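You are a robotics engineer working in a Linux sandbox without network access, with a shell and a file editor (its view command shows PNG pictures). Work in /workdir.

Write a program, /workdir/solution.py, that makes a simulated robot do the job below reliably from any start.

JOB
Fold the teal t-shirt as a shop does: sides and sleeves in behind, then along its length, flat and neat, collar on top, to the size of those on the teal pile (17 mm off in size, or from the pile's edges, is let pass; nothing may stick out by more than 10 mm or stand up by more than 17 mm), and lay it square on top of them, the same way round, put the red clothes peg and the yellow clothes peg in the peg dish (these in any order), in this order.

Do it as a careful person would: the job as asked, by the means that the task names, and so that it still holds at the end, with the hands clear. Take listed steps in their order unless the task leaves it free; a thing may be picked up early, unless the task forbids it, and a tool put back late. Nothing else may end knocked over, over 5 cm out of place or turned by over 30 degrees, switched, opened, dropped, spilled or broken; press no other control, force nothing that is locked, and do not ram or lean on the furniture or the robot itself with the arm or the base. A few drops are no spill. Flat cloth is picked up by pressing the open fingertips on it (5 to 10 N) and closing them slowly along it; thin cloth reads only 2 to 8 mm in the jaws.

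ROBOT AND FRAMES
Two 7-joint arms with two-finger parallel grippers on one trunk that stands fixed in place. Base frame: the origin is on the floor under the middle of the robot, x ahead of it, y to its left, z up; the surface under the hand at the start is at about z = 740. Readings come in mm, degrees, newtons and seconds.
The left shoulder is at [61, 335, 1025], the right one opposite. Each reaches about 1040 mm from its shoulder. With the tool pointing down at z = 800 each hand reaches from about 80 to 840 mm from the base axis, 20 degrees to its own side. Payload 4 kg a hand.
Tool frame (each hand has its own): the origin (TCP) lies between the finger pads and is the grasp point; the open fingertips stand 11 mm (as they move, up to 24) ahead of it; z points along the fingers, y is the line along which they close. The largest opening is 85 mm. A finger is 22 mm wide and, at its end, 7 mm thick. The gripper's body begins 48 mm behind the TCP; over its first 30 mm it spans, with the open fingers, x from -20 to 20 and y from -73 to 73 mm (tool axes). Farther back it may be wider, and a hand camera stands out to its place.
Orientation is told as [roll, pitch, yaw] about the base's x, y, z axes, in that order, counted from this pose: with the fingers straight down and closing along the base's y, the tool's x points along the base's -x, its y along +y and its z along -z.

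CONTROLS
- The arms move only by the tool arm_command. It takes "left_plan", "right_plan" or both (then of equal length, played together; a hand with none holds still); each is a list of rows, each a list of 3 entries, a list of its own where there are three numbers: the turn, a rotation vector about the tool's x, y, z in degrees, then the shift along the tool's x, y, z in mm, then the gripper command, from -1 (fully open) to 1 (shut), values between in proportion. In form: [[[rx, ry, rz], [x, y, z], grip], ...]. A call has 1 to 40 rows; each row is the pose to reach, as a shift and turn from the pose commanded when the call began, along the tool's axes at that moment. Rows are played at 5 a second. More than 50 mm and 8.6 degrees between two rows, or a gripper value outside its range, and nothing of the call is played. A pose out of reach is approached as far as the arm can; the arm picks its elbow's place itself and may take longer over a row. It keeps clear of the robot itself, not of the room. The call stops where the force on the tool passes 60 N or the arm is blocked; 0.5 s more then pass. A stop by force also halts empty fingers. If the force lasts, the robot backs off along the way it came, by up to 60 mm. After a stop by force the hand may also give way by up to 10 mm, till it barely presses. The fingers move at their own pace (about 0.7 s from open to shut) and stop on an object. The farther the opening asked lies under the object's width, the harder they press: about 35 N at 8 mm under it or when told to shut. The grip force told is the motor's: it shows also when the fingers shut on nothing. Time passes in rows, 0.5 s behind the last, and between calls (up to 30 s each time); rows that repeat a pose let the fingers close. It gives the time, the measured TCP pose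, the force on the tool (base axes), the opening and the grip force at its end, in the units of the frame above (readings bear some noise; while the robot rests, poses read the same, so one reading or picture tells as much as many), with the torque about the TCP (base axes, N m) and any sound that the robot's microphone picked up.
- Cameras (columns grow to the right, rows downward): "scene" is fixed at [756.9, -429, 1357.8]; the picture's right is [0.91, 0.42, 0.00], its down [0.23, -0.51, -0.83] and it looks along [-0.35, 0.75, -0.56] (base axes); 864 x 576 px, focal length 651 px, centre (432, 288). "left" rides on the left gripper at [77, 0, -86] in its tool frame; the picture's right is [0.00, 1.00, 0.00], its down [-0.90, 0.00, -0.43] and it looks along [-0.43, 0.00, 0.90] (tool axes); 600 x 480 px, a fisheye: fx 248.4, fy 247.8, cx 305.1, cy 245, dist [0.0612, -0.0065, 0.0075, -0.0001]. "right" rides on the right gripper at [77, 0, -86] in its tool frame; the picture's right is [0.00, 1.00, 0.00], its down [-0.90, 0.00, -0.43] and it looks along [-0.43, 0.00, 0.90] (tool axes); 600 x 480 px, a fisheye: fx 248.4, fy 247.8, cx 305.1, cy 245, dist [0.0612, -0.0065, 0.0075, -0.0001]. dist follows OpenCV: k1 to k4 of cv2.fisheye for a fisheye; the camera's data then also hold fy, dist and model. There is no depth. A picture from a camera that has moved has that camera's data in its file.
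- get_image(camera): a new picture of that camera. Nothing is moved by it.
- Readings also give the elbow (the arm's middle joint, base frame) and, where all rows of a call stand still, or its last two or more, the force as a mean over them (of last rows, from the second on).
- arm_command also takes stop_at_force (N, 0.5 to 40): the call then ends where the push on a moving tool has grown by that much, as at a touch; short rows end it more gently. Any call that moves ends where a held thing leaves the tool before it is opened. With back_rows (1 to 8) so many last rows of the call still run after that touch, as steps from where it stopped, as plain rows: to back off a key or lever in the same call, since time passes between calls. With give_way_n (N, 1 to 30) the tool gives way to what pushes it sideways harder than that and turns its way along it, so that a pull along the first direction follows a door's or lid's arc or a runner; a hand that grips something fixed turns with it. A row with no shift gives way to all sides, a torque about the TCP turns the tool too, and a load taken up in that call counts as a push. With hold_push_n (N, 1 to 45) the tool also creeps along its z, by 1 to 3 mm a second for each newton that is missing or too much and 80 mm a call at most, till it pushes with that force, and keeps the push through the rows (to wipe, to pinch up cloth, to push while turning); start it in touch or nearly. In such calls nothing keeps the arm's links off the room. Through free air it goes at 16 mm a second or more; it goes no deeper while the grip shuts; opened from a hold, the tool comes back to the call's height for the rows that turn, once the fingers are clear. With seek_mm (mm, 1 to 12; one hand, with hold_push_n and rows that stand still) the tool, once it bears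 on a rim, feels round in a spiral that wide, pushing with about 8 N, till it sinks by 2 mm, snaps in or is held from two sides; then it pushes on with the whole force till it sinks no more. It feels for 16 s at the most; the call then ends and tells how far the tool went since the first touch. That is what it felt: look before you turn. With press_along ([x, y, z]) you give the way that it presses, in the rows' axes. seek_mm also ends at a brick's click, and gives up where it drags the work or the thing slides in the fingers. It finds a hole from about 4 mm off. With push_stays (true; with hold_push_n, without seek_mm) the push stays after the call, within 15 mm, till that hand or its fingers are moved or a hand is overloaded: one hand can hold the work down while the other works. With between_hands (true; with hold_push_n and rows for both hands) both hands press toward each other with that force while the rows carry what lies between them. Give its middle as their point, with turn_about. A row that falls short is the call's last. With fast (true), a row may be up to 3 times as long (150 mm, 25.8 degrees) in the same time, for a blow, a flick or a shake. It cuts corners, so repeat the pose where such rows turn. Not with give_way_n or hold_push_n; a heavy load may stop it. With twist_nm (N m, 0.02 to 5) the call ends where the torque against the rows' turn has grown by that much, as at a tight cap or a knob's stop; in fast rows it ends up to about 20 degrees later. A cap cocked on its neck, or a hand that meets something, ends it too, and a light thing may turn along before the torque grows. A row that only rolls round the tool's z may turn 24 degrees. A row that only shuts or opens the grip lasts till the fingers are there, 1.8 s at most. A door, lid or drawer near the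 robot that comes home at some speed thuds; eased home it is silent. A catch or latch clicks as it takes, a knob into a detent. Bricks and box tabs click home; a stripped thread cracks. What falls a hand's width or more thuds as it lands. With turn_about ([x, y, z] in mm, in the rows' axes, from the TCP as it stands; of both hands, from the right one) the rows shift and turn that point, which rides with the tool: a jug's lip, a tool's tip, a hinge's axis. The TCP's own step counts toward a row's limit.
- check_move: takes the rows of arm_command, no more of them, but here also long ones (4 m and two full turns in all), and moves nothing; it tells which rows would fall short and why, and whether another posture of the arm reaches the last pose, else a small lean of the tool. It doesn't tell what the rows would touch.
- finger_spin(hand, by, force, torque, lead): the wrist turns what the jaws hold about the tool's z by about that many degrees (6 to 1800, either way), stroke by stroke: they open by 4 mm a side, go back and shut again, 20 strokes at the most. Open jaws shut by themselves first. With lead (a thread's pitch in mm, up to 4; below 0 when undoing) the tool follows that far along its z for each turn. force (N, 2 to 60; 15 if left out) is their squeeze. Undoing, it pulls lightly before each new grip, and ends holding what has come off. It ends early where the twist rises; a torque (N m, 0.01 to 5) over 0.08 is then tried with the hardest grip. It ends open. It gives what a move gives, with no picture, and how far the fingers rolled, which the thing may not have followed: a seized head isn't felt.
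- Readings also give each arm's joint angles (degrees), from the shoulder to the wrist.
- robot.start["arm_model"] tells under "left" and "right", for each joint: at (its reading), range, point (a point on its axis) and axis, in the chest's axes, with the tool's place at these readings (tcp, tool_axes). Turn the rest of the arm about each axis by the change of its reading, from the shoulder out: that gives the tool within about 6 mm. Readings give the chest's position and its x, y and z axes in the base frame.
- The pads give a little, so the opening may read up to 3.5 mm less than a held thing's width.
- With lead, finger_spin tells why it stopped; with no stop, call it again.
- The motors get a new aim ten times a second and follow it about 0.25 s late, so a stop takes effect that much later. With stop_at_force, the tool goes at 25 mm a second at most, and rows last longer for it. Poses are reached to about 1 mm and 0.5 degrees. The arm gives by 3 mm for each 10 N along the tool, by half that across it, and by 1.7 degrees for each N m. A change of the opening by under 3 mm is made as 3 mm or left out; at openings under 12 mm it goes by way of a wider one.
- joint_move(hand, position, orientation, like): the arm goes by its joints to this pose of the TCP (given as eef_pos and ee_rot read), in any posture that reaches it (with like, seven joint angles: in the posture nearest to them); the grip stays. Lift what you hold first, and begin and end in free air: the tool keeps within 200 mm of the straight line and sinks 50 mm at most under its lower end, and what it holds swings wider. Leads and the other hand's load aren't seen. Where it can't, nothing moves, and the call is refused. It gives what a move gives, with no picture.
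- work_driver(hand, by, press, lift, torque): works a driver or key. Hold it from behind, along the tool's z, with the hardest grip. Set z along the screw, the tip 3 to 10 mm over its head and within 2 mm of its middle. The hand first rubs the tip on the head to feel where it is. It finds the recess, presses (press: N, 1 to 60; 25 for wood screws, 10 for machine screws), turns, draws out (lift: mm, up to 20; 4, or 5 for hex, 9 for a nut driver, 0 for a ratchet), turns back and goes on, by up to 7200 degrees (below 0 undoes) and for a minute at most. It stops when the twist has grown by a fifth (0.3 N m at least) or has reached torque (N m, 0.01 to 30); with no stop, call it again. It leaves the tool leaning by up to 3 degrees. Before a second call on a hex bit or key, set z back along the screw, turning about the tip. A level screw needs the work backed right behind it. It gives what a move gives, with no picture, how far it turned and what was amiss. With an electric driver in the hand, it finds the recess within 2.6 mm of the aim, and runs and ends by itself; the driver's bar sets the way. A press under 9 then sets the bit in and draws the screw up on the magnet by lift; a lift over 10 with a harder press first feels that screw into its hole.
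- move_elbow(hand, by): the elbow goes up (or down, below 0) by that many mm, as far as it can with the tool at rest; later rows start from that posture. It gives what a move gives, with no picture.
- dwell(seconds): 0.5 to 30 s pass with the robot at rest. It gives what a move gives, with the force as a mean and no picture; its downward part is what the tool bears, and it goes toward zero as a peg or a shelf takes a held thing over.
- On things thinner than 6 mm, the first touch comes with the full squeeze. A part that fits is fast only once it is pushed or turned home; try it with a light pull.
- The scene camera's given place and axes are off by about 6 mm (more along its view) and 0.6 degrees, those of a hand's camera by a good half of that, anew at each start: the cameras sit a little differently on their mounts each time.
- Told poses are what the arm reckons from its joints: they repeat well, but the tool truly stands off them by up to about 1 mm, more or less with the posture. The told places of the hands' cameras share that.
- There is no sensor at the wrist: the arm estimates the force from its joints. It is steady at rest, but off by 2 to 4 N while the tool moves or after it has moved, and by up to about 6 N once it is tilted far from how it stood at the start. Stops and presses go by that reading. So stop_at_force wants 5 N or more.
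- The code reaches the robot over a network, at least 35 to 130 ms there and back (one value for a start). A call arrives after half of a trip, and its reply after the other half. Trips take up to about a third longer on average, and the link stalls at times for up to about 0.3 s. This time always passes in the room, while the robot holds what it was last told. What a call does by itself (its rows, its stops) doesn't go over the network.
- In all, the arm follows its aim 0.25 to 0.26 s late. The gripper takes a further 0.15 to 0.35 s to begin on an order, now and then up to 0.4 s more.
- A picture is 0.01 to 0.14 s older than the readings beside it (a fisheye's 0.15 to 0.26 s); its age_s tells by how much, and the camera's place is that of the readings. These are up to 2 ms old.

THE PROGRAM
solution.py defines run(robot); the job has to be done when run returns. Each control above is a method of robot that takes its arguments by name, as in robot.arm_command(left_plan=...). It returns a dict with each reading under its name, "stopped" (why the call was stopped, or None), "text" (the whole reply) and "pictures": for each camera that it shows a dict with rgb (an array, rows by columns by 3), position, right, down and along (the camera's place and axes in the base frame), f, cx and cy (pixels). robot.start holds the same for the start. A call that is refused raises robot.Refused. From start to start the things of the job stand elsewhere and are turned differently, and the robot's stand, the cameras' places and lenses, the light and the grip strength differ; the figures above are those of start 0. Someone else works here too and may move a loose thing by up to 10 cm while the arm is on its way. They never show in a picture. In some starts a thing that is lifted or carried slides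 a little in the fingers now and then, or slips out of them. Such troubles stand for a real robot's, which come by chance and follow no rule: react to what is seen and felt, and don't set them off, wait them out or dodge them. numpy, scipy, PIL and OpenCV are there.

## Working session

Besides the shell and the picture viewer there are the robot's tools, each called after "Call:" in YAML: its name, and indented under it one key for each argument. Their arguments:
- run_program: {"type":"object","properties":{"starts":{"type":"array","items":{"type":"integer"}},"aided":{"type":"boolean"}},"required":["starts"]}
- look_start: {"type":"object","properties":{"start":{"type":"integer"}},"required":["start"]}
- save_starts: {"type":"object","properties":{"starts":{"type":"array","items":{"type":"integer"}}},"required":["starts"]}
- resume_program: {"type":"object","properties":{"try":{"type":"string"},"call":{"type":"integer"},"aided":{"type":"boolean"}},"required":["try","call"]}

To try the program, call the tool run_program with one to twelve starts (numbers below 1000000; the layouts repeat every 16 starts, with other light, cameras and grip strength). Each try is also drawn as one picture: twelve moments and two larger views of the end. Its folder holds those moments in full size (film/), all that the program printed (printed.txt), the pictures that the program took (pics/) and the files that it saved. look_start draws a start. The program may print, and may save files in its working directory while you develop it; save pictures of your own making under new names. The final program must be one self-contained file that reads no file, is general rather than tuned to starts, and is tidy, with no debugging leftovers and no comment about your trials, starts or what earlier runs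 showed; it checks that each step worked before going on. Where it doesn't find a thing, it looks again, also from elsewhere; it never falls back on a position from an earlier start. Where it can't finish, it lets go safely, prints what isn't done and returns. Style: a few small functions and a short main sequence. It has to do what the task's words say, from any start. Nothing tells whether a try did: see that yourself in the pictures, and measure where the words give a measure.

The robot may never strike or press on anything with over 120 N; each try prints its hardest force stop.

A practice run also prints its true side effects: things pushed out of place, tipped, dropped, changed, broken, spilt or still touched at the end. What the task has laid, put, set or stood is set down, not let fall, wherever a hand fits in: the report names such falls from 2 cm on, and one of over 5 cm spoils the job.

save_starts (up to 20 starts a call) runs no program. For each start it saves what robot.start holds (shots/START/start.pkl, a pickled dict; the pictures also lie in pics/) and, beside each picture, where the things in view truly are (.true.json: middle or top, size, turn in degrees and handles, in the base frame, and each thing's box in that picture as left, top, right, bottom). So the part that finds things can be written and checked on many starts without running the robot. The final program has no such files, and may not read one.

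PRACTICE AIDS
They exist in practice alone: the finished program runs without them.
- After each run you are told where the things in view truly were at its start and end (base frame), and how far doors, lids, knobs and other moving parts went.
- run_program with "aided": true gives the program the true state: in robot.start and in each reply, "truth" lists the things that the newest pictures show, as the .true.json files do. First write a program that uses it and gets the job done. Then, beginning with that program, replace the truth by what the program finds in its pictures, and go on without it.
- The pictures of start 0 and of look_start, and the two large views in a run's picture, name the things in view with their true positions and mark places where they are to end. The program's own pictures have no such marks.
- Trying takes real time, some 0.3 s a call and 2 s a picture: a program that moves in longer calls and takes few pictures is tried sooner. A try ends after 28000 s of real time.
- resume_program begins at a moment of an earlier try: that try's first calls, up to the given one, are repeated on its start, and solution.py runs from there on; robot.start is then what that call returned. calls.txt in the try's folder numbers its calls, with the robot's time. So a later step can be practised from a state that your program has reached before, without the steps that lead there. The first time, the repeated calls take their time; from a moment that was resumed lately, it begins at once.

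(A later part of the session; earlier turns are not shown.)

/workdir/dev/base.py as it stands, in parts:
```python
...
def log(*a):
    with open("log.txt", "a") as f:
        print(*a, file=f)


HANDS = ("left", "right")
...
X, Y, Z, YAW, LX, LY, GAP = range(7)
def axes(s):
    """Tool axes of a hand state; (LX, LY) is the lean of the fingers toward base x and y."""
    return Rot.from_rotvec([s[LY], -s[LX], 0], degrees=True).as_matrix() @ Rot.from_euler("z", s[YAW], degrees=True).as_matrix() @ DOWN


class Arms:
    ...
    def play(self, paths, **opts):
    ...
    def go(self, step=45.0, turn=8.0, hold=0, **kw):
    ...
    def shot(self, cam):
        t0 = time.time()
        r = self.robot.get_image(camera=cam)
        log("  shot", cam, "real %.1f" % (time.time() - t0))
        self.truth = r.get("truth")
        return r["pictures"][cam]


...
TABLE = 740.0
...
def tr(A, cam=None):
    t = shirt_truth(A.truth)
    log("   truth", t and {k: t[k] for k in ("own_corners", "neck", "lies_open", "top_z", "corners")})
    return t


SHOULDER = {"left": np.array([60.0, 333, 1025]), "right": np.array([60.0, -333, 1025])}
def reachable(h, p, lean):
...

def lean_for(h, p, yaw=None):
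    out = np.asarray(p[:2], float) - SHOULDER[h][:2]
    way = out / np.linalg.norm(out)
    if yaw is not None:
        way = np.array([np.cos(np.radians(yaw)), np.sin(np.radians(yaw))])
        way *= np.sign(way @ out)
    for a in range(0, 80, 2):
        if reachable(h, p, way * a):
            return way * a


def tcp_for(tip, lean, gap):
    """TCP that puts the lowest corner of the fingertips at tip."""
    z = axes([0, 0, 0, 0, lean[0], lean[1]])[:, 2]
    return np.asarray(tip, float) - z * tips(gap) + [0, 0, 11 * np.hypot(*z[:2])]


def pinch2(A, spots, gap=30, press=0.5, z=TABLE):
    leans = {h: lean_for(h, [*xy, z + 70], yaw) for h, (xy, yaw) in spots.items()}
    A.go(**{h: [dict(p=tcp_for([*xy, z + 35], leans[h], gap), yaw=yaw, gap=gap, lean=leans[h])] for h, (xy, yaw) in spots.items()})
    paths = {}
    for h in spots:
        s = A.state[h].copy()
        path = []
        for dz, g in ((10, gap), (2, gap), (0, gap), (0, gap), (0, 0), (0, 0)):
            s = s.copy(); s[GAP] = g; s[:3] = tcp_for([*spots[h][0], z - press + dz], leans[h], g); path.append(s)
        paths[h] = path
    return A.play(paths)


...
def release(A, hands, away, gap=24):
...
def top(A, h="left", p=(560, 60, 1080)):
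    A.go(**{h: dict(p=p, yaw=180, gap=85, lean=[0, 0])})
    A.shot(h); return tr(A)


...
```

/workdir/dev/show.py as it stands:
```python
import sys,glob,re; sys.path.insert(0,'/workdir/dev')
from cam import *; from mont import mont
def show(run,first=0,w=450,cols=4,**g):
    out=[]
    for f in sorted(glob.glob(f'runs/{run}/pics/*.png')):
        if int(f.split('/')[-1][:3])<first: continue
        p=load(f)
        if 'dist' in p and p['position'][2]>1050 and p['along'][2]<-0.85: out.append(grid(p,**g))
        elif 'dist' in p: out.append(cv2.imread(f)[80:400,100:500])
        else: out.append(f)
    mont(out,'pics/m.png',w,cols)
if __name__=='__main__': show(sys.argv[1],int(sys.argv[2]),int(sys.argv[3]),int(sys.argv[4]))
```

View /workdir/pics/m.png

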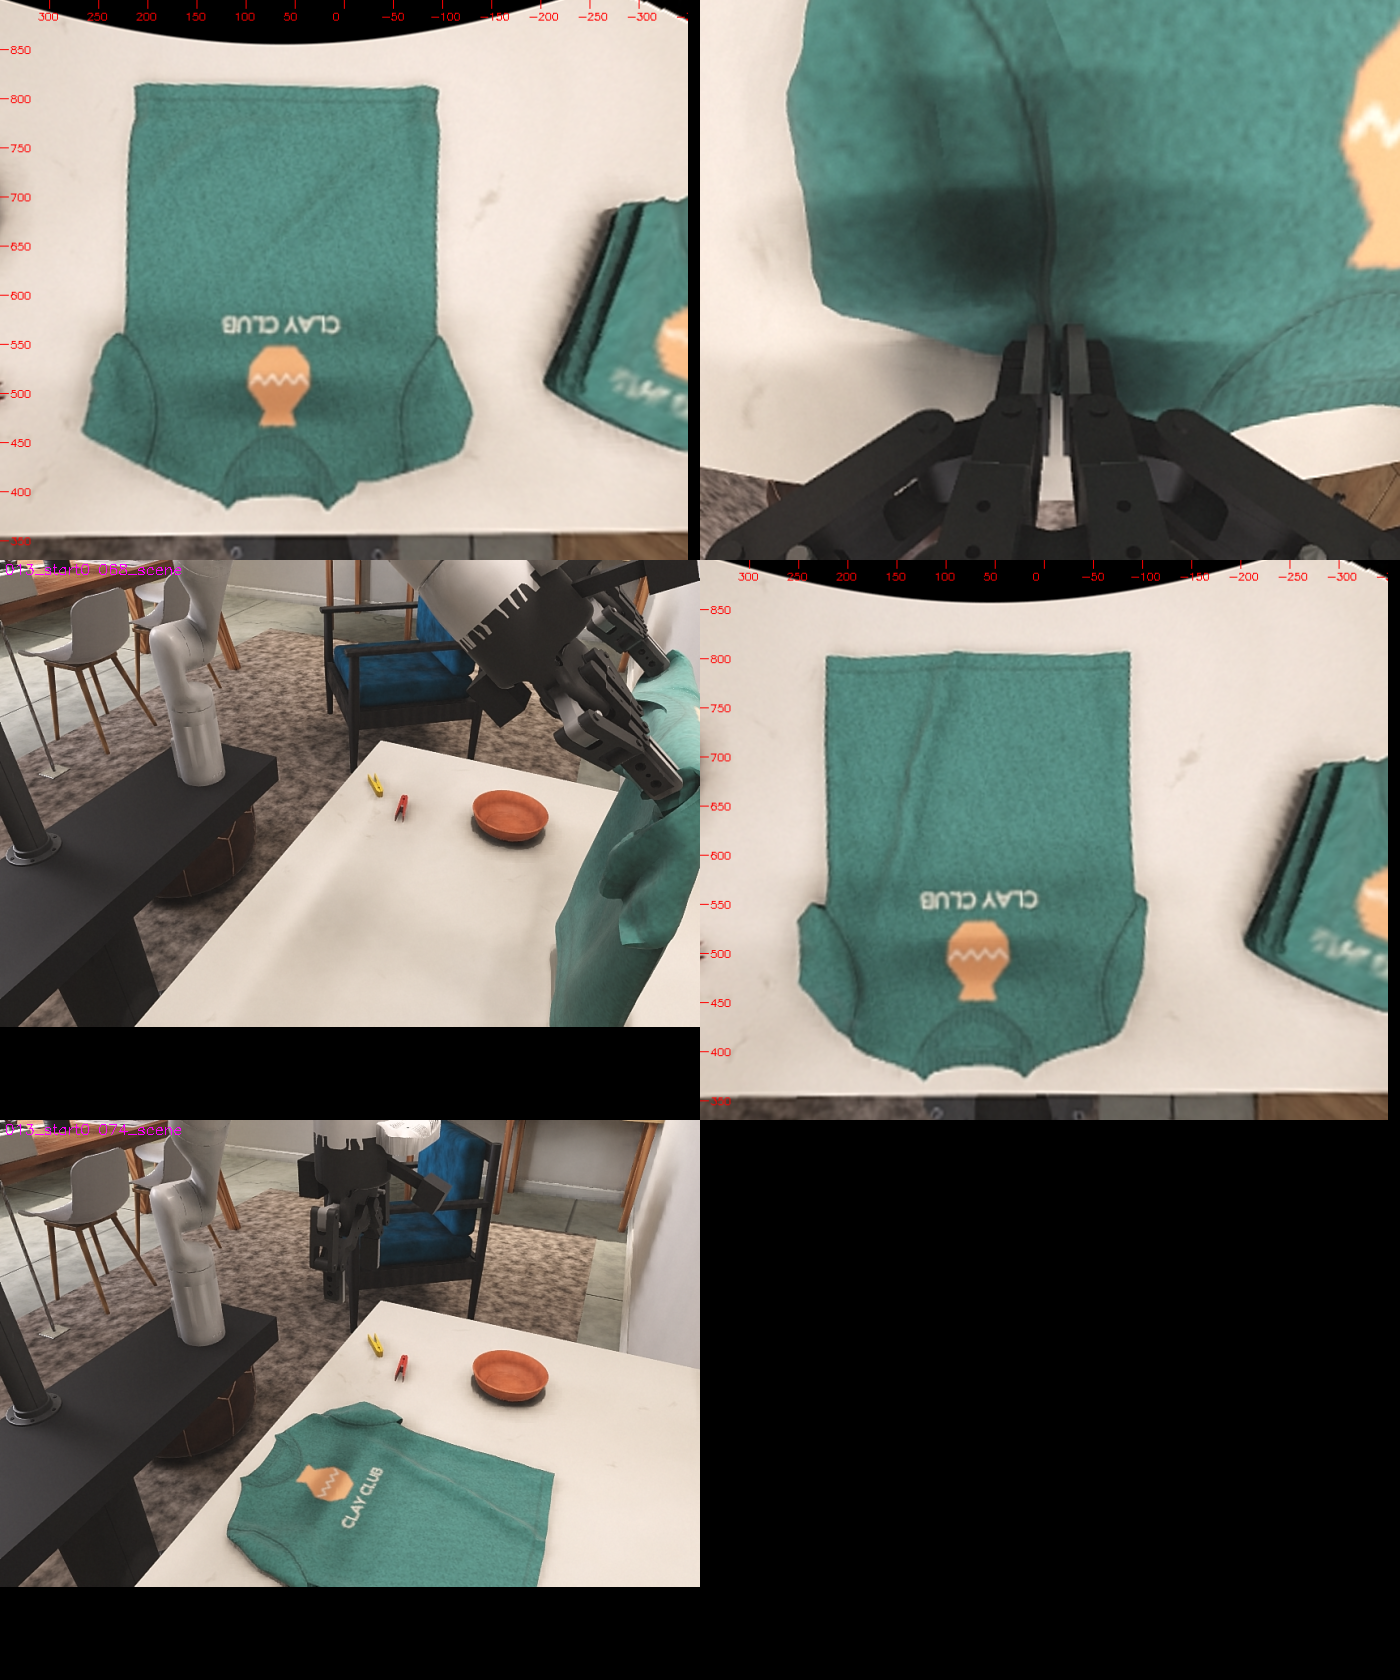

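```bash
cd /workdir; cat >> dev/base.py <<'EOF'


def over(A, h, xy, z=850, yaw=180, gap=28, axis=True):
    lean = lean_for(h, [*xy, z], yaw if axis else None)
    A.go(**{h: dict(p=[*xy, z], yaw=yaw, gap=gap, lean=lean)})


def fold(A, h, a, b, yaw=180, gap=28, rise=0.4, end=8, n=7, z=TABLE, shot=None):
    a, b = np.array(a, float), np.array(b, float)
    over(A, h, a, yaw=yaw, gap=gap)
    pinch2(A, {h: (a, yaw)}, gap=gap, z=z)
    s = A.state[h].copy(); d = b - a
    path = []
    for t in np.linspace(0, np.pi, n + 1)[1:]:
        tip = np.r_[a + d * (1 - np.cos(t)) / 2, TABLE + end * t / np.pi + rise * np.linalg.norm(d) * np.sin(t)]
        s = s.copy(); s[:3] = tcp_for(tip, s[LX:GAP], 0); path.append(s)
    A.play({h: path})
    if shot:
        A.shot(shot)
    release(A, [h], d / np.linalg.norm(d))
EOF
cat > dev/e8.py <<'EOF'

def run(robot):
    A = Arms(robot)
    fold(A, "left", [775, 214], [775, 2 * 158 - 214])
    top(A)
    fold(A, "left", [475, 250], [475, 2 * 164 - 250])
    top(A)
    A.go(left=dict(p=[450, 400, 1000]))
    fold(A, "right", [480, -120], [480, -2 * 40 + 120])
    A.go(right=dict(p=[450, -350, 1000], lean=[0, 0]))
    t = top(A)
    A.go(left=dict(p=[450, 400, 1000]))
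    c = np.array(t["own_corners"][0][:2])
    fold(A, "right", c + [-14, 8], [797, -2 * 34 + 92])
    A.go(right=dict(p=[450, -350, 1000], lean=[0, 0]))
    top(A); A.shot("scene")
    A.go(left=dict(p=[795, 62, 860], lean=[20, 0], gap=28))
    fold(A, "left", [797, 62], [2 * 620 - 797, 62], n=12, end=20, shot="scene")
    top(A); A.shot("scene")
EOF
cat dev/base.py dev/e8.py > solution.py
```

```text
(no output)
```

Call:
resume_program:
  try: "012_start0"
  call: 40
  aided: true

```text
start 0: the program ran to its end; ended at 187 s after 43 calls; force stops 0; side effects: none; picture: runs/014_start0/film.png
truly, at the start (base frame, mm): teal t-shirt middle [601.0, -22.0, 766.0], its own corners (two of the hem, then the upper outer ends) [[615.0, -34.0, 741.0], [604.0, 31.0, 741.0], [597.0, 73.0, 745.0], [636.0, -114.0, 741.0]], the middle of its top edge [642.0, 86.0, 741.0], 24% lying open; clothes peg middle [497.0, 387.0, 747.0], turned -79.0 degrees; dish top [694.0, 419.0, 747.0], turned -52.0 degrees; clothes peg middle [419.0, 441.0, 747.0], turned 128.0 degrees
truly, at the end (base frame, mm): teal t-shirt middle [532.0, 62.0, 755.0], its own corners (two of the hem, then the upper outer ends) [[575.0, 66.0, 762.0], [564.0, 68.0, 759.0], [464.0, 100.0, 759.0], [481.0, 20.0, 761.0]], the middle of its top edge [394.0, 67.0, 742.0], 33% lying open; clothes peg middle [497.0, 387.0, 747.0], turned -79.0 degrees; dish top [694.0, 419.0, 747.0], turned -52.0 degrees; clothes peg middle [419.0, 441.0, 747.0], turned 128.0 degrees; folded teal t-shirt middle [571.0, -326.0, 792.0], turned -113.0 degrees; folded teal t-shirt middle [576.0, -321.0, 771.0], turned -112.0 degrees; folded teal t-shirt middle [568.0, -323.0, 750.0], turned -115.0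 degrees
```

```bash
cd /workdir; grep -v shot runs/014_start0/log.txt | cut -c1-190 | grep -E ">|truth"; python3 dev/show.py 014_start0 61 450 4
```

```text
     > left hand out of reach, approached as far as the arm can: row 6 (row 6: joint 4 at its end (1 is at the shoulder); short by 22.0 mm and 0.0 degrees)
     > left hand out of reach, approached as far as the arm can: row 3 (row 3: joint 4 at its end (1 is at the shoulder); short by 45.0 mm and 0.0 degrees)
   truth {'own_corners': [[815.0, -102.0, 743.0], [820.0, 222.0, 742.0], [480.0, 228.0, 741.0], [476.0, -107.0, 741.0]], 'neck': [392.0, 67.0, 742.0], 'lies_open': 0.91, 'top_z': 770.0, 'cor
   truth {'own_corners': [[814.0, -101.0, 744.0], [788.0, 221.0, 742.0], [465.0, 102.0, 760.0], [476.0, -107.0, 741.0]], 'neck': [394.0, 69.0, 742.0], 'lies_open': 0.75, 'top_z': 772.0, 'cor
   truth {'own_corners': [[787.0, -95.0, 750.0], [788.0, 221.0, 742.0], [464.0, 100.0, 760.0], [478.0, 20.0, 761.0]], 'neck': [394.0, 67.0, 742.0], 'lies_open': 0.61, 'top_z': 772.0, 'corner
     > right hand out of reach, approached as far as the arm can: row 4 (row 4: joint 4 at its end (1 is at the shoulder); short by 27.0 mm and 0.0 degrees)
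     > right hand out of reach, approached as far as the arm can: row 2 (row 2: joint 4 at its end (1 is at the shoulder); short by 9.0 mm and 0.0 degrees)
   truth {'own_corners': [[790.0, -100.0, 747.0], [788.0, 221.0, 742.0], [464.0, 100.0, 760.0], [480.0, 20.0, 761.0]], 'neck': [394.0, 67.0, 742.0], 'lies_open': 0.61, 'top_z': 772.0, 'corne
   truth {'own_corners': [[575.0, 66.0, 762.0], [564.0, 68.0, 759.0], [464.0, 100.0, 759.0], [481.0, 20.0, 761.0]], 'neck': [394.0, 67.0, 742.0], 'lies_open': 0.33, 'top_z': 798.0, 'corners'
```

View /workdir/pics/m.png

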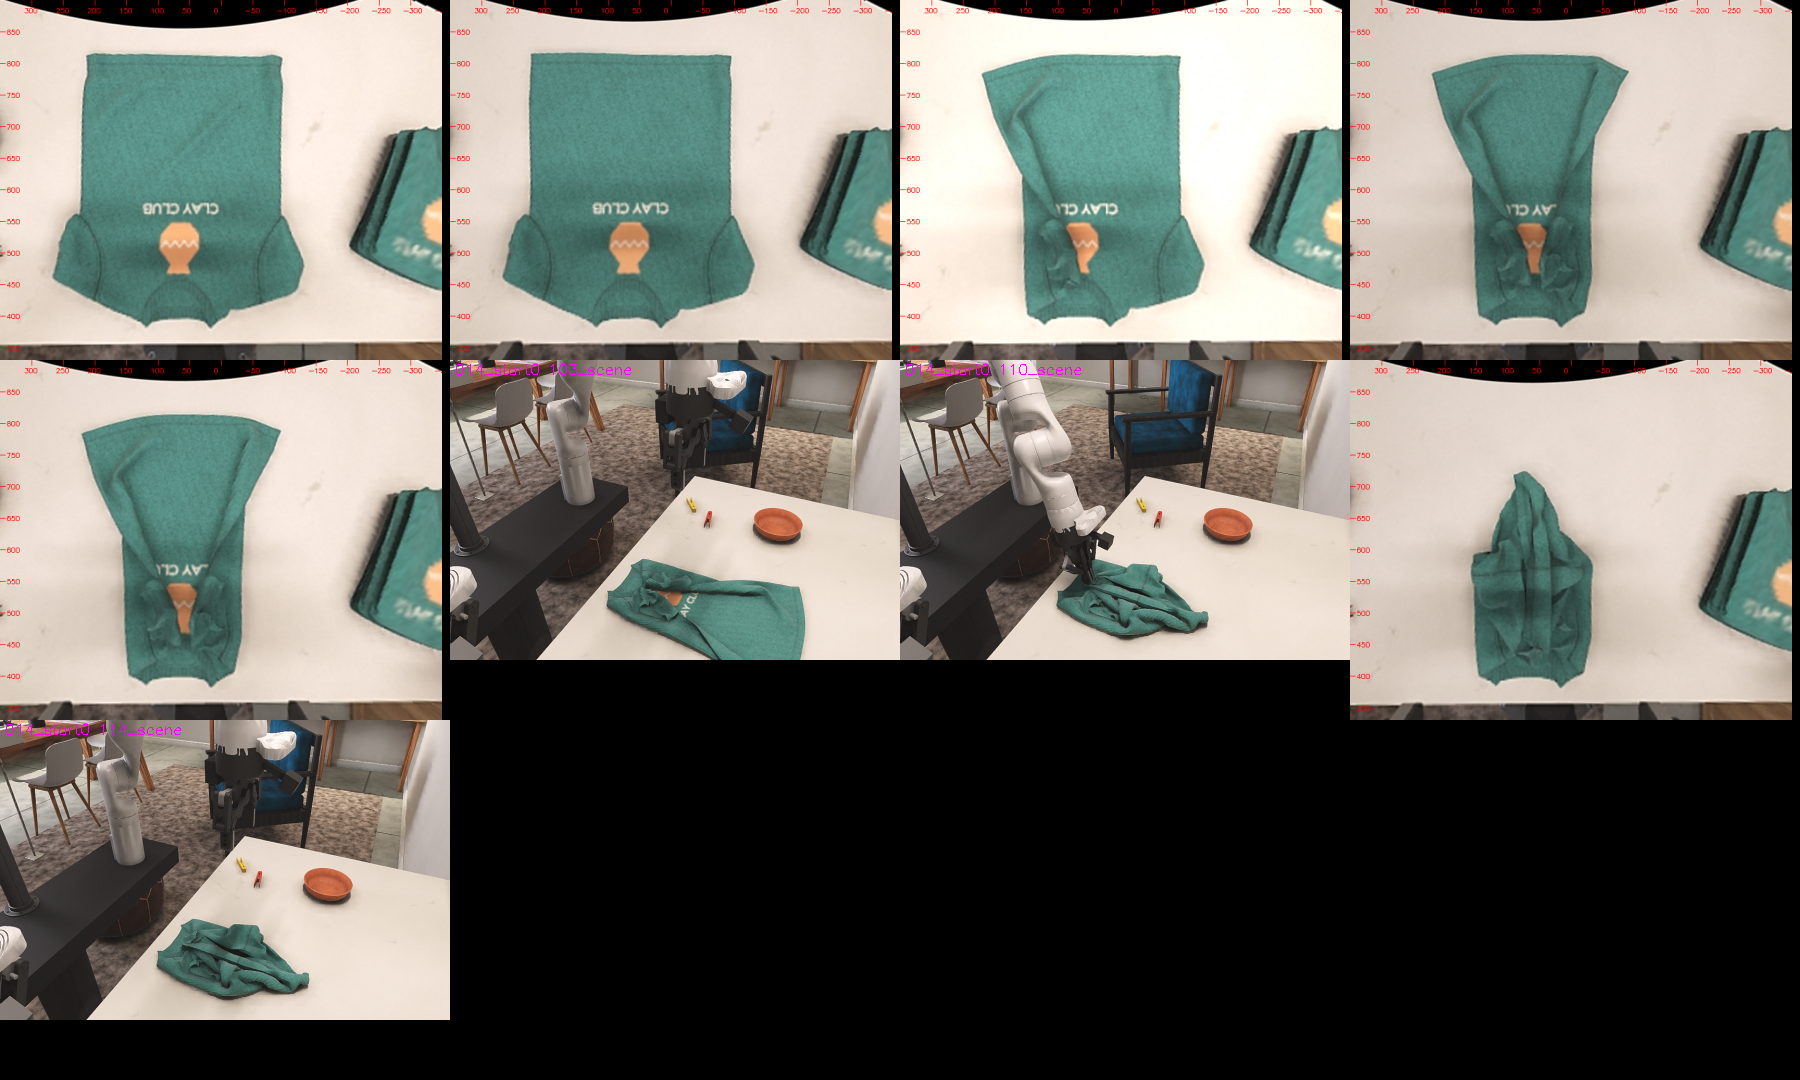

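```bash
cd /workdir; grep -n get_image runs/014_start0/calls.txt | tail -6; python3 - <<'EOF'
s=open('dev/base.py').read()
s=s.replace('''def lean_for(h, p, yaw=None):
    out = np.asarray(p[:2], float) - SHOULDER[h][:2]''','''def lean_for(h, p, yaw=None, least=0):
    ps = np.atleast_2d(np.asarray(p, float))
    out = ps[:, :2].mean(0) - SHOULDER[h][:2]''').replace("range(0, 80, 2)","range(least, 80, 2)").replace("if reachable(h, p, way * a):","if all(reachable(h, p, way * a) for p in ps):")
s=s.replace("def pinch2(A, spots, gap=30, press=0.5, z=TABLE):\n    leans = {","def pinch2(A, spots, gap=30, press=0.5, z=TABLE, leans=None):\n    leans = leans or {")
s=s.replace('''    over(A, h, a, yaw=yaw, gap=gap)
    pinch2(A, {h: (a, yaw)}, gap=gap, z=z)''','''    lean = lean_for(h, [[*a, 860], [*b, 860]], yaw)
    A.go(**{h: dict(p=[*a, 850], yaw=yaw, gap=gap, lean=lean)})
    pinch2(A, {h: (a, yaw)}, gap=gap, z=z, leans={h: lean})''')
s+='''

def check(A, **goals):
    plans = {}
    for h, s in goals.items():
        s = np.array(s, float)
        p0, R0 = A.state[h][:3], axes(A.state[h])
        plans[h + "_plan"] = [[Rot.from_matrix(R0.T @ axes(s)).as_rotvec(degrees=True).tolist(), (R0.T @ (s[:3] - p0)).tolist(), float(np.clip(1 - s[GAP] / 42.5, -1, 1))]]
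    r = A.robot.check_move(**plans)
    return r["text"]
'''
open('dev/base.py','w').write(s)
EOF
cat > dev/e9.py <<'EOF'

def run(robot):
    A = Arms(robot)
    A.shot("left"); t = tr(A)
    r, l = np.array(t["own_corners"][0][:2]), np.array(t["own_corners"][1][:2])
    fold(A, "left", l + [-12, -10], [800, 62 + 38], rise=0.45)
    A.go(left=dict(p=[600, 300, 950], lean=[0, 0]))
    fold(A, "right", r + [-12, 10], [800, 62 - 38], rise=0.45)
    A.go(right=dict(p=[600, -200, 950], lean=[0, 0]))
    top(A); A.shot("scene")
    A.go(left=dict(p=[700, 250, 850], lean=[25, 0], gap=28), right=dict(p=[700, -130, 850], lean=[25, 0], gap=28))
    for name, dl, ll, lr in (("par", (180, 180), (25, 0), (25, 0)), ("yaw30", (150, 210), (26, -15), (26, 15)), ("yaw45", (135, 225), (25, -25), (25, 25)), ("side", (90, 270), (0, -25), (0, 25)), ("side2", (270, 90), (0, -25), (0, 25))):
        for sp in (220, 190, 160, 130, 100):
            x = 640 if "side" in name else 720
            tx = check(A, left=[x, 62 + sp / 2, 780, dl[0], *ll, 28], right=[x, 62 - sp / 2, 780, dl[1], *lr, 28])
            log(name, sp, tx[:230].replace("\n", " | "))
EOF
cat dev/base.py dev/e9.py > solution.py
```

```text
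63:63 150.2 s get_image
72:72 172.0 s get_image
73:73 172.0 s get_image
79:79 183.5 s get_image
82:82 187.3 s get_image
83:83 187.4 s get_image
```

Call:
resume_program:
  try: "014_start0"
  call: 63
  aided: true

```text
start 0: the program ran to its end; ended at 185 s after 42 calls; force stops 0; side effects: none; picture: runs/015_start0/film.png
truly, at the start (base frame, mm): teal t-shirt middle [601.0, -22.0, 766.0], its own corners (two of the hem, then the upper outer ends) [[615.0, -34.0, 741.0], [604.0, 31.0, 741.0], [597.0, 73.0, 745.0], [636.0, -114.0, 741.0]], the middle of its top edge [642.0, 86.0, 741.0], 24% lying open; clothes peg middle [497.0, 387.0, 747.0], turned -79.0 degrees; dish top [694.0, 419.0, 747.0], turned -52.0 degrees; clothes peg middle [419.0, 441.0, 747.0], turned 128.0 degrees
truly, at the end (base frame, mm): teal t-shirt middle [590.0, 57.0, 747.0], its own corners (two of the hem, then the upper outer ends) [[792.0, -100.0, 748.0], [810.0, 110.0, 751.0], [465.0, 100.0, 760.0], [480.0, 20.0, 761.0]], the middle of its top edge [394.0, 67.0, 742.0], 58% lying open; clothes peg middle [497.0, 387.0, 747.0], turned -79.0 degrees; dish top [694.0, 419.0, 747.0], turned -52.0 degrees; clothes peg middle [419.0, 441.0, 747.0], turned 128.0 degrees; peg dish middle [694.0, 419.0, 761.0], turned -52.0 degrees; folded teal t-shirt middle [576.0, -321.0, 771.0], turned -112.0 degrees; folded teal t-shirt middle [571.0, -326.0, 792.0], turned -113.0 degrees; folded teal t-shirt middle [568.0, -323.0, 750.0], turned -115.0 degrees
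```

```bash
cd /workdir; grep -v -E "shot|rows [0-9]" runs/015_start0/log.txt | cut -c1-170; python3 dev/show.py 015_start0 92 600 3
```

```text
   truth {'own_corners': [[787.0, -95.0, 750.0], [788.0, 221.0, 742.0], [464.0, 100.0, 760.0], [478.0, 20.0, 761.0]], 'neck': [394.0, 67.0, 742.0], 'lies_open': 0.61, 'to
   truth {'own_corners': [[792.0, -100.0, 748.0], [810.0, 110.0, 751.0], [465.0, 100.0, 760.0], [480.0, 20.0, 761.0]], 'neck': [394.0, 67.0, 742.0], 'lies_open': 0.58, 't
par 220 every row is in reach
par 190 every row is in reach
par 160 every row is in reach
par 130 every row is in reach
par 100 every row is in reach
yaw30 220 every row is in reach
yaw30 190 every row is in reach
yaw30 160 every row is in reach
yaw30 130 every row is in reach
yaw30 100 every row is in reach
yaw45 220 every row is in reach
yaw45 190 every row is in reach
yaw45 160 every row is in reach
yaw45 130 every row is in reach
yaw45 100 every row is in reach
side 220 every row is in reach
side 190 every row is in reach
side 160 every row is in reach
side 130 every row is in reach
side 100 every row is in reach
side2 220 every row is in reach
side2 190 every row is in reach
side2 160 every row is in reach
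side2 130 every row is in reach
side2 100 every row is in reach
```

View /workdir/pics/m.png

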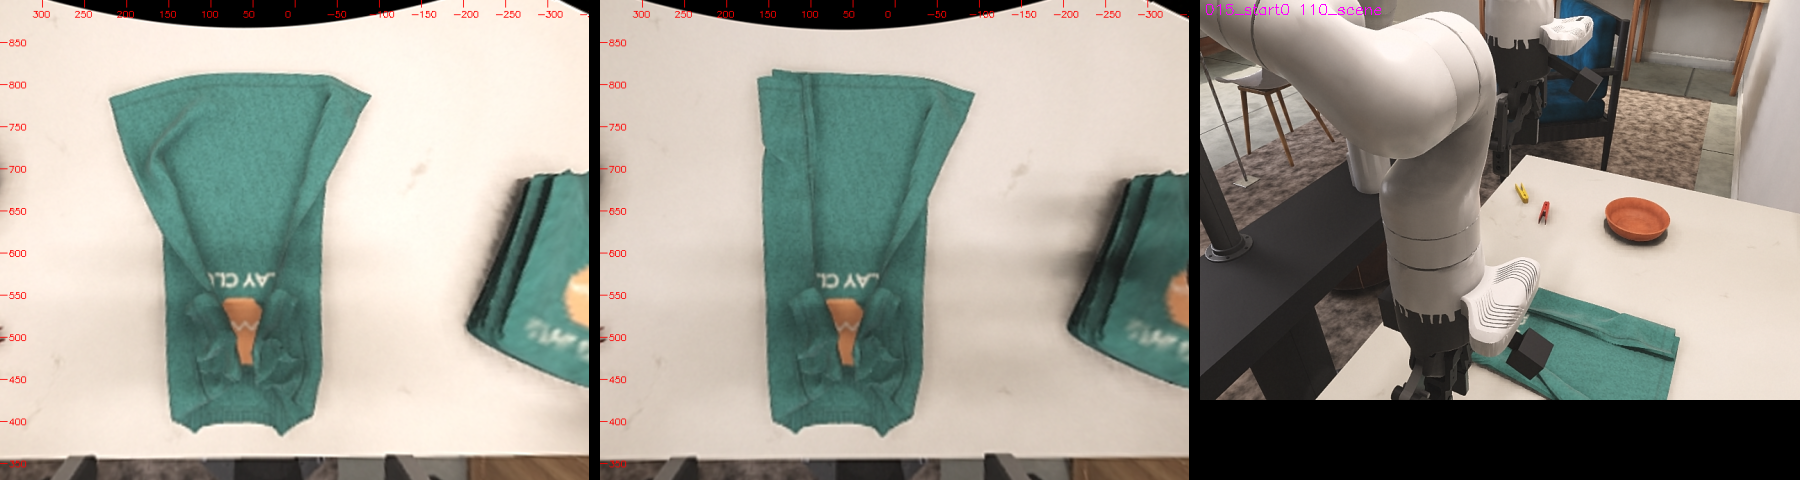

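```bash
cd /workdir; grep -E "rows [0-9]" runs/015_start0/log.txt | cut -c1-130 | head -12
```

```text
  153.3 left rows 8 at [774.8, 208.9, 849.9, 179.9, 13.7, 0.1, 28.0] err 2.4 F [2.3, 1.9, 0.2] j [12, 58, 5, 51, -2, 58, -9] real 
  155.0 left rows 2 at [769.5, 210.8, 798.9, 179.9, 13.6, 0.1, 28.0] err 2.1 F [2.6, 2.5, -0.6] j [12, 60, 5, 56, -2, 51, -9] real
  157.6 left rows 6 at [770.0, 208.8, 766.9, 179.9, 14.0, -0.2, 2.0] err 2.5 F [0.2, 0.3, 2.4] j [12, 62, 5, 57, -2, 47, -9] real 
  159.7 left rows 7 at [793.2, 99.4, 772.6, 179.9, 13.9, -0.0, 2.0] err 1.9 F [1.8, 2.5, -0.7] j [21, 71, 7, 36, -2, 60, -19] real
  161.3 left rows 3 at [794.9, 87.5, 825.5, 179.9, 13.7, 0.1, 24.0] err 4.2 F [1.5, 2.5, -2.8] j [22, 69, 7, 30, -2, 68, -19] real
  163.4 left rows 7 at [599.6, 299.2, 949.6, 179.8, 0.1, 0.1, 24.0] err 1.0 F [0.8, 1.1, 0.3] j [5, 36, 4, 75, -2, 70, -1] real 1.
  166.8 right rows 10 at [774.9, -87.7, 850.7, 179.8, 23.8, -0.2, 27.2] err 2.8 F [-2.2, -0.6, -0.7] j [36, 59, 33, 58, -26, 47, -
  167.9 right rows 2 at [764.5, -87.5, 801.2, 179.8, 23.8, -0.3, 27.2] err 2.6 F [-2.4, -1.7, -1.7] j [36, 61, 31, 63, -27, 40, -8
  170.5 right rows 6 at [765.4, -86.5, 768.4, 179.7, 24.0, -0.1, 0.0] err 2.7 F [-1.3, -0.9, 2.2] j [36, 63, 30, 64, -27, 36, -8] 
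  173.2 right rows 7 at [790.3, 22.1, 774.8, 179.7, 23.9, -0.2, 0.0] err 1.9 F [-2.0, -2.1, -1.5] j [39, 74, 34, 36, -24, 54, -23]
  174.8 right rows 3 at [792.4, 33.6, 827.9, 179.8, 23.7, -0.3, 24.0] err 2.7 F [-0.8, -1.1, -4.3] j [38, 72, 35, 28, -23, 62, -26
  177.8 right rows 8 at [600.1, -201.1, 950.0, 180.1, -0.2, -0.0, 24.0] err 1.1 F [-1.6, -0.9, 0.2] j [30, 40, 32, 71, -21, 75, 2]
```

```bash
cd /workdir; grep -n get_image runs/015_start0/calls.txt | tail -2; python3 - <<'EOF'
s=open('dev/base.py').read()
s=s.replace("def pinch2(A, spots, gap=30, press=0.5,","def pinch2(A, spots, gap=30, press=1.5,")
s=s.replace("(0, gap), (0, gap), (0, 0), (0, 0)):","(0, gap), (0, gap / 2), (0, 0)):")
s+='''

def fold2(A, a, b, yaws, leans0, leans1, gap=28, rise=0.4, end=20, n=12, z=TABLE):
    A.go(**{h: dict(p=tcp_for([*a[h], 830], leans0[h], gap), yaw=yaws[h], gap=gap, lean=leans0[h]) for h in HANDS})
    pinch2(A, {h: (a[h], yaws[h]) for h in HANDS}, gap=gap, z=z, leans=leans0)
    paths = {}
    for h in HANDS:
        s = A.state[h].copy(); d = np.subtract(b[h], a[h]); paths[h] = []
        for t in np.linspace(0, np.pi, n + 1)[1:]:
            f = (1 - np.cos(t)) / 2
            tip = np.r_[a[h] + d * f, TABLE + end * t / np.pi + rise * np.linalg.norm(d) * np.sin(t)]
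            s = s.copy(); s[LX:GAP] = np.add(leans0[h], np.subtract(leans1[h], leans0[h]) * t / np.pi); s[:3] = tcp_for(tip, s[LX:GAP], 0); paths[h].append(s)
    A.play(paths)
    A.shot("scene")
    release(A, HANDS, d / np.linalg.norm(d))
'''
open('dev/base.py','w').write(s)
EOF
cat > dev/e10.py <<'EOF'

def run(robot):
    A = Arms(robot)
    A.go(left=dict(p=[600, 300, 950], lean=[0, 0]))
    fold(A, "right", [772, -80], [790, 62 - 38], rise=0.45)
    A.go(right=dict(p=[600, -200, 950], lean=[0, 0]))
    top(A)
    A.go(left=dict(p=[700, 250, 880], lean=[20, 0]), right=dict(p=[700, -130, 880], lean=[25, 0]))
    fold2(A, {"left": np.array([798, 62 + 86]), "right": np.array([798, 62 - 86])}, {"left": [455, 62 + 82], "right": [455, 62 - 82]},
          {"left": 165, "right": 195}, {"left": [24, -6.5], "right": [24, 6.5]}, {"left": [48, -13], "right": [48, 13]}, n=14)
    A.go(left=dict(p=[500, 250, 900], lean=[0, 0], yaw=180), right=dict(p=[500, -250, 900], lean=[0, 0], yaw=180))
    top(A); A.shot("scene")
EOF
cat dev/base.py dev/e10.py > solution.py
```

```text
78:78 179.9 s get_image
79:79 180.0 s get_image
```

Call:
resume_program:
  try: "015_start0"
  call: 79
  aided: true

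```text
start 0: the program ran to its end; ended at 223 s after 20 calls; force stops 0; side effects: none; picture: runs/016_start0/film.png
truly, at the start (base frame, mm): teal t-shirt middle [601.0, -22.0, 766.0], its own corners (two of the hem, then the upper outer ends) [[615.0, -34.0, 741.0], [604.0, 31.0, 741.0], [597.0, 73.0, 745.0], [636.0, -114.0, 741.0]], the middle of its top edge [642.0, 86.0, 741.0], 24% lying open; clothes peg middle [497.0, 387.0, 747.0], turned -79.0 degrees; dish top [694.0, 419.0, 747.0], turned -52.0 degrees; clothes peg middle [419.0, 441.0, 747.0], turned 128.0 degrees
truly, at the end (base frame, mm): teal t-shirt middle [511.0, 62.0, 755.0], its own corners (two of the hem, then the upper outer ends) [[460.0, 37.0, 807.0], [492.0, 123.0, 774.0], [466.0, 100.0, 759.0], [484.0, 18.0, 760.0]], the middle of its top edge [394.0, 67.0, 742.0], 29% lying open; clothes peg middle [497.0, 387.0, 747.0], turned -79.0 degrees; dish top [694.0, 419.0, 747.0], turned -52.0 degrees; clothes peg middle [419.0, 441.0, 747.0], turned 128.0 degrees; folded teal t-shirt middle [571.0, -326.0, 792.0], turned -113.0 degrees; folded teal t-shirt middle [576.0, -321.0, 771.0], turned -112.0 degrees; folded teal t-shirt middle [568.0, -323.0, 750.0], turned -115.0 degrees
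```

```bash
cd /workdir; grep -E ">|truth|rows 5 " runs/016_start0/log.txt | cut -c1-190; python3 dev/show.py 016_start0 111 600 3
```

```text
  189.8 right rows 5 at [764.3, -79.1, 768.4, 180.0, 22.3, 0.4, 1.5] err 3.7 F [-1.5, 1.2, 2.9] j [36, 64, 31, 61, -29, 40, -7] real 18.9
   truth {'own_corners': [[809.0, 12.0, 762.0], [810.0, 110.0, 751.0], [465.0, 100.0, 760.0], [482.0, 20.0, 761.0]], 'neck': [394.0, 67.0, 742.0], 'lies_open': 0.53, 'top_z': 770.0, 'corners
  210.1 left rows 5 at [788.6, 146.0, 768.9, 164.9, 23.7, -6.9, 4.8] err 6.0 F [1.5, -0.8, 5.1] j [13, 61, -2, 65, 1, 30, 1] real 49.5
  210.1 right rows 5 at [789.6, -25.6, 770.1, 194.9, 24.5, 6.6, 3.2] err 5.3 F [-1.6, 1.5, 3.3] j [34, 67, 25, 54, -28, 39, 5] real 49.5
     > left hand out of reach, approached as far as the arm can: row 12 (row 12: joint 4 at its end (1 is at the shoulder); short by 29.0 mm and 2.0 degrees)
   truth {'own_corners': [[460.0, 37.0, 807.0], [492.0, 123.0, 774.0], [466.0, 100.0, 759.0], [484.0, 18.0, 760.0]], 'neck': [394.0, 67.0, 742.0], 'lies_open': 0.29, 'top_z': 807.0, 'corners
```

View /workdir/pics/m.png

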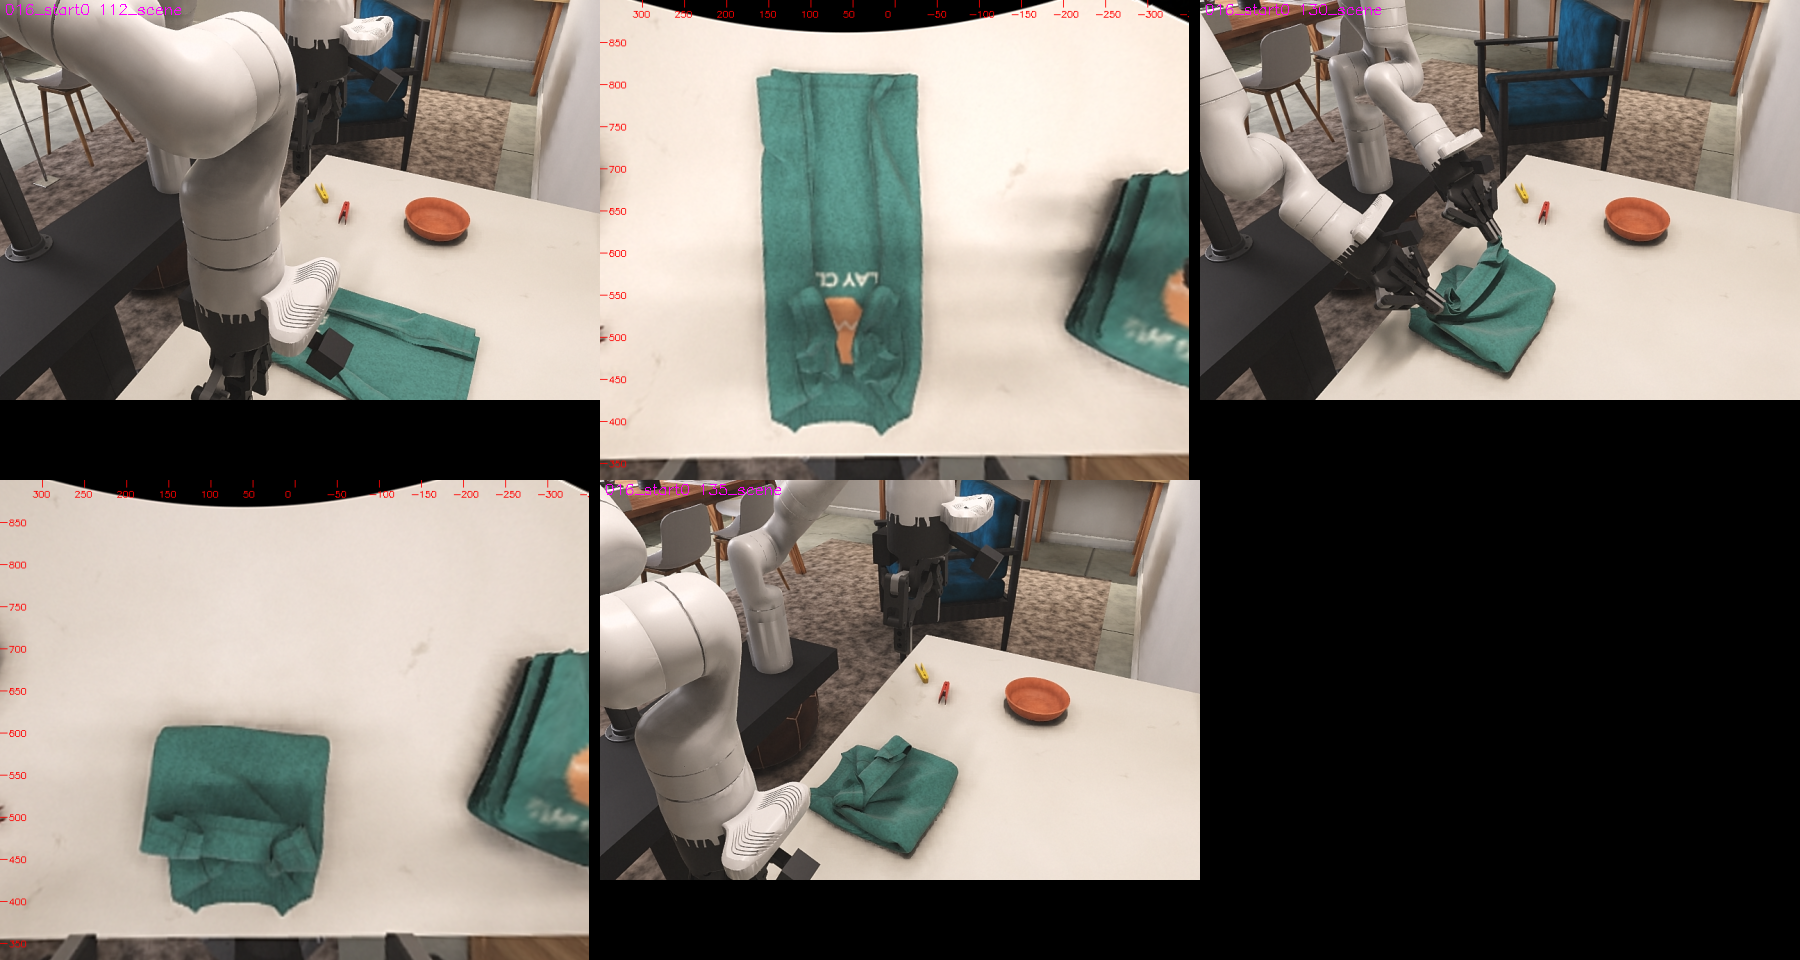

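```bash
cd /workdir; grep -n get_image runs/016_start0/calls.txt | tail -4; cat > dev/e11.py <<'EOF'

def run(robot):
    A = Arms(robot)
    def ln(yaw, a):
        return -a * np.array([np.cos(np.radians(yaw)), np.sin(np.radians(yaw))])
    A.go(left=dict(p=[700, 250, 880], lean=ln(120, 33), yaw=120), right=dict(p=[700, -130, 880], lean=ln(240, 33), yaw=240))
    a = {"left": np.array([803, 62 + 80]), "right": np.array([803, 62 - 80])}
    b = {"left": [440, 62 + 78], "right": [440, 62 - 78]}
    y0 = {"left": 120, "right": 240}; y1 = {"left": 80, "right": 280}
    l0 = {h: ln(y0[h], 33) for h in HANDS}; l1 = {"left": [0, -30], "right": [0, 30]}
    A.go(**{h: dict(p=tcp_for([*a[h], 800], l0[h], 32), gap=32) for h in HANDS})
    pinch2(A, {h: (a[h], y0[h]) for h in HANDS}, gap=32, leans=l0)
    A.shot("left")
    paths = {}
    for h in HANDS:
        s = A.state[h].copy(); d = np.subtract(b[h], a[h]); paths[h] = []
        for t in np.linspace(0, np.pi, 15)[1:]:
            tip = np.r_[a[h] + d * (1 - np.cos(t)) / 2, TABLE + 28 * t / np.pi + 0.38 * np.linalg.norm(d) * np.sin(t)]
            s = s.copy(); s[LX:GAP] = np.add(l0[h], np.subtract(l1[h], l0[h]) * t / np.pi); s[YAW] = y0[h] + (y1[h] - y0[h]) * t / np.pi
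            s[:3] = tcp_for(tip, s[LX:GAP], 0); paths[h].append(s)
    A.play(paths)
    A.shot("scene")
    release(A, HANDS, [-1, 0])
    A.go(left=dict(p=[500, 250, 900], lean=[0, 0], yaw=180), right=dict(p=[500, -250, 900], lean=[0, 0], yaw=180))
    top(A); A.shot("scene")
EOF
cat dev/base.py dev/e11.py > solution.py
```

```text
88:88 197.9 s get_image
94:94 213.7 s get_image
98:98 222.6 s get_image
99:99 222.6 s get_image
```

Call:
resume_program:
  try: "016_start0"
  call: 87
  aided: true

```text
start 0: the program ran to its end; ended at 224 s after 12 calls; force stops 0; side effects: none; picture: runs/017_start0/film.png
truly, at the start (base frame, mm): teal t-shirt middle [601.0, -22.0, 766.0], its own corners (two of the hem, then the upper outer ends) [[615.0, -34.0, 741.0], [604.0, 31.0, 741.0], [597.0, 73.0, 745.0], [636.0, -114.0, 741.0]], the middle of its top edge [642.0, 86.0, 741.0], 24% lying open; clothes peg middle [497.0, 387.0, 747.0], turned -79.0 degrees; dish top [694.0, 419.0, 747.0], turned -52.0 degrees; clothes peg middle [419.0, 441.0, 747.0], turned 128.0 degrees
truly, at the end (base frame, mm): teal t-shirt middle [507.0, 60.0, 753.0], its own corners (two of the hem, then the upper outer ends) [[401.0, 13.0, 747.0], [401.0, 128.0, 751.0], [472.0, 101.0, 758.0], [485.0, 21.0, 760.0]], the middle of its top edge [396.0, 68.0, 742.0], 29% lying open; clothes peg middle [497.0, 387.0, 747.0], turned -79.0 degrees; dish top [694.0, 419.0, 747.0], turned -52.0 degrees; clothes peg middle [419.0, 441.0, 747.0], turned 128.0 degrees; folded teal t-shirt middle [571.0, -326.0, 792.0], turned -113.0 degrees; folded teal t-shirt middle [576.0, -321.0, 771.0], turned -112.0 degrees; folded teal t-shirt middle [568.0, -323.0, 750.0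], turned -115.0 degrees
```

```bash
cd /workdir; grep -E ">|truth|rows 5 " runs/017_start0/log.txt | cut -c1-190; python3 dev/show.py 017_start0 125 600 3
```

```text
  211.3 left rows 5 at [797.5, 150.4, 767.7, 119.8, 16.6, -29.2, 2.8] err 4.3 F [1.1, -0.4, 1.0] j [-6, 69, -23, 54, -12, 42, 69] real 75.4
  211.3 right rows 5 at [796.4, -26.8, 769.7, 239.9, 16.7, 29.1, 4.5] err 5.5 F [-2.3, -0.3, 5.2] j [15, 69, 4, 49, -40, 44, 71] real 75.4
   truth {'own_corners': [[401.0, 13.0, 747.0], [401.0, 128.0, 751.0], [472.0, 101.0, 758.0], [485.0, 21.0, 760.0]], 'neck': [396.0, 68.0, 742.0], 'lies_open': 0.29, 'top_z': 779.0, 'corners
```

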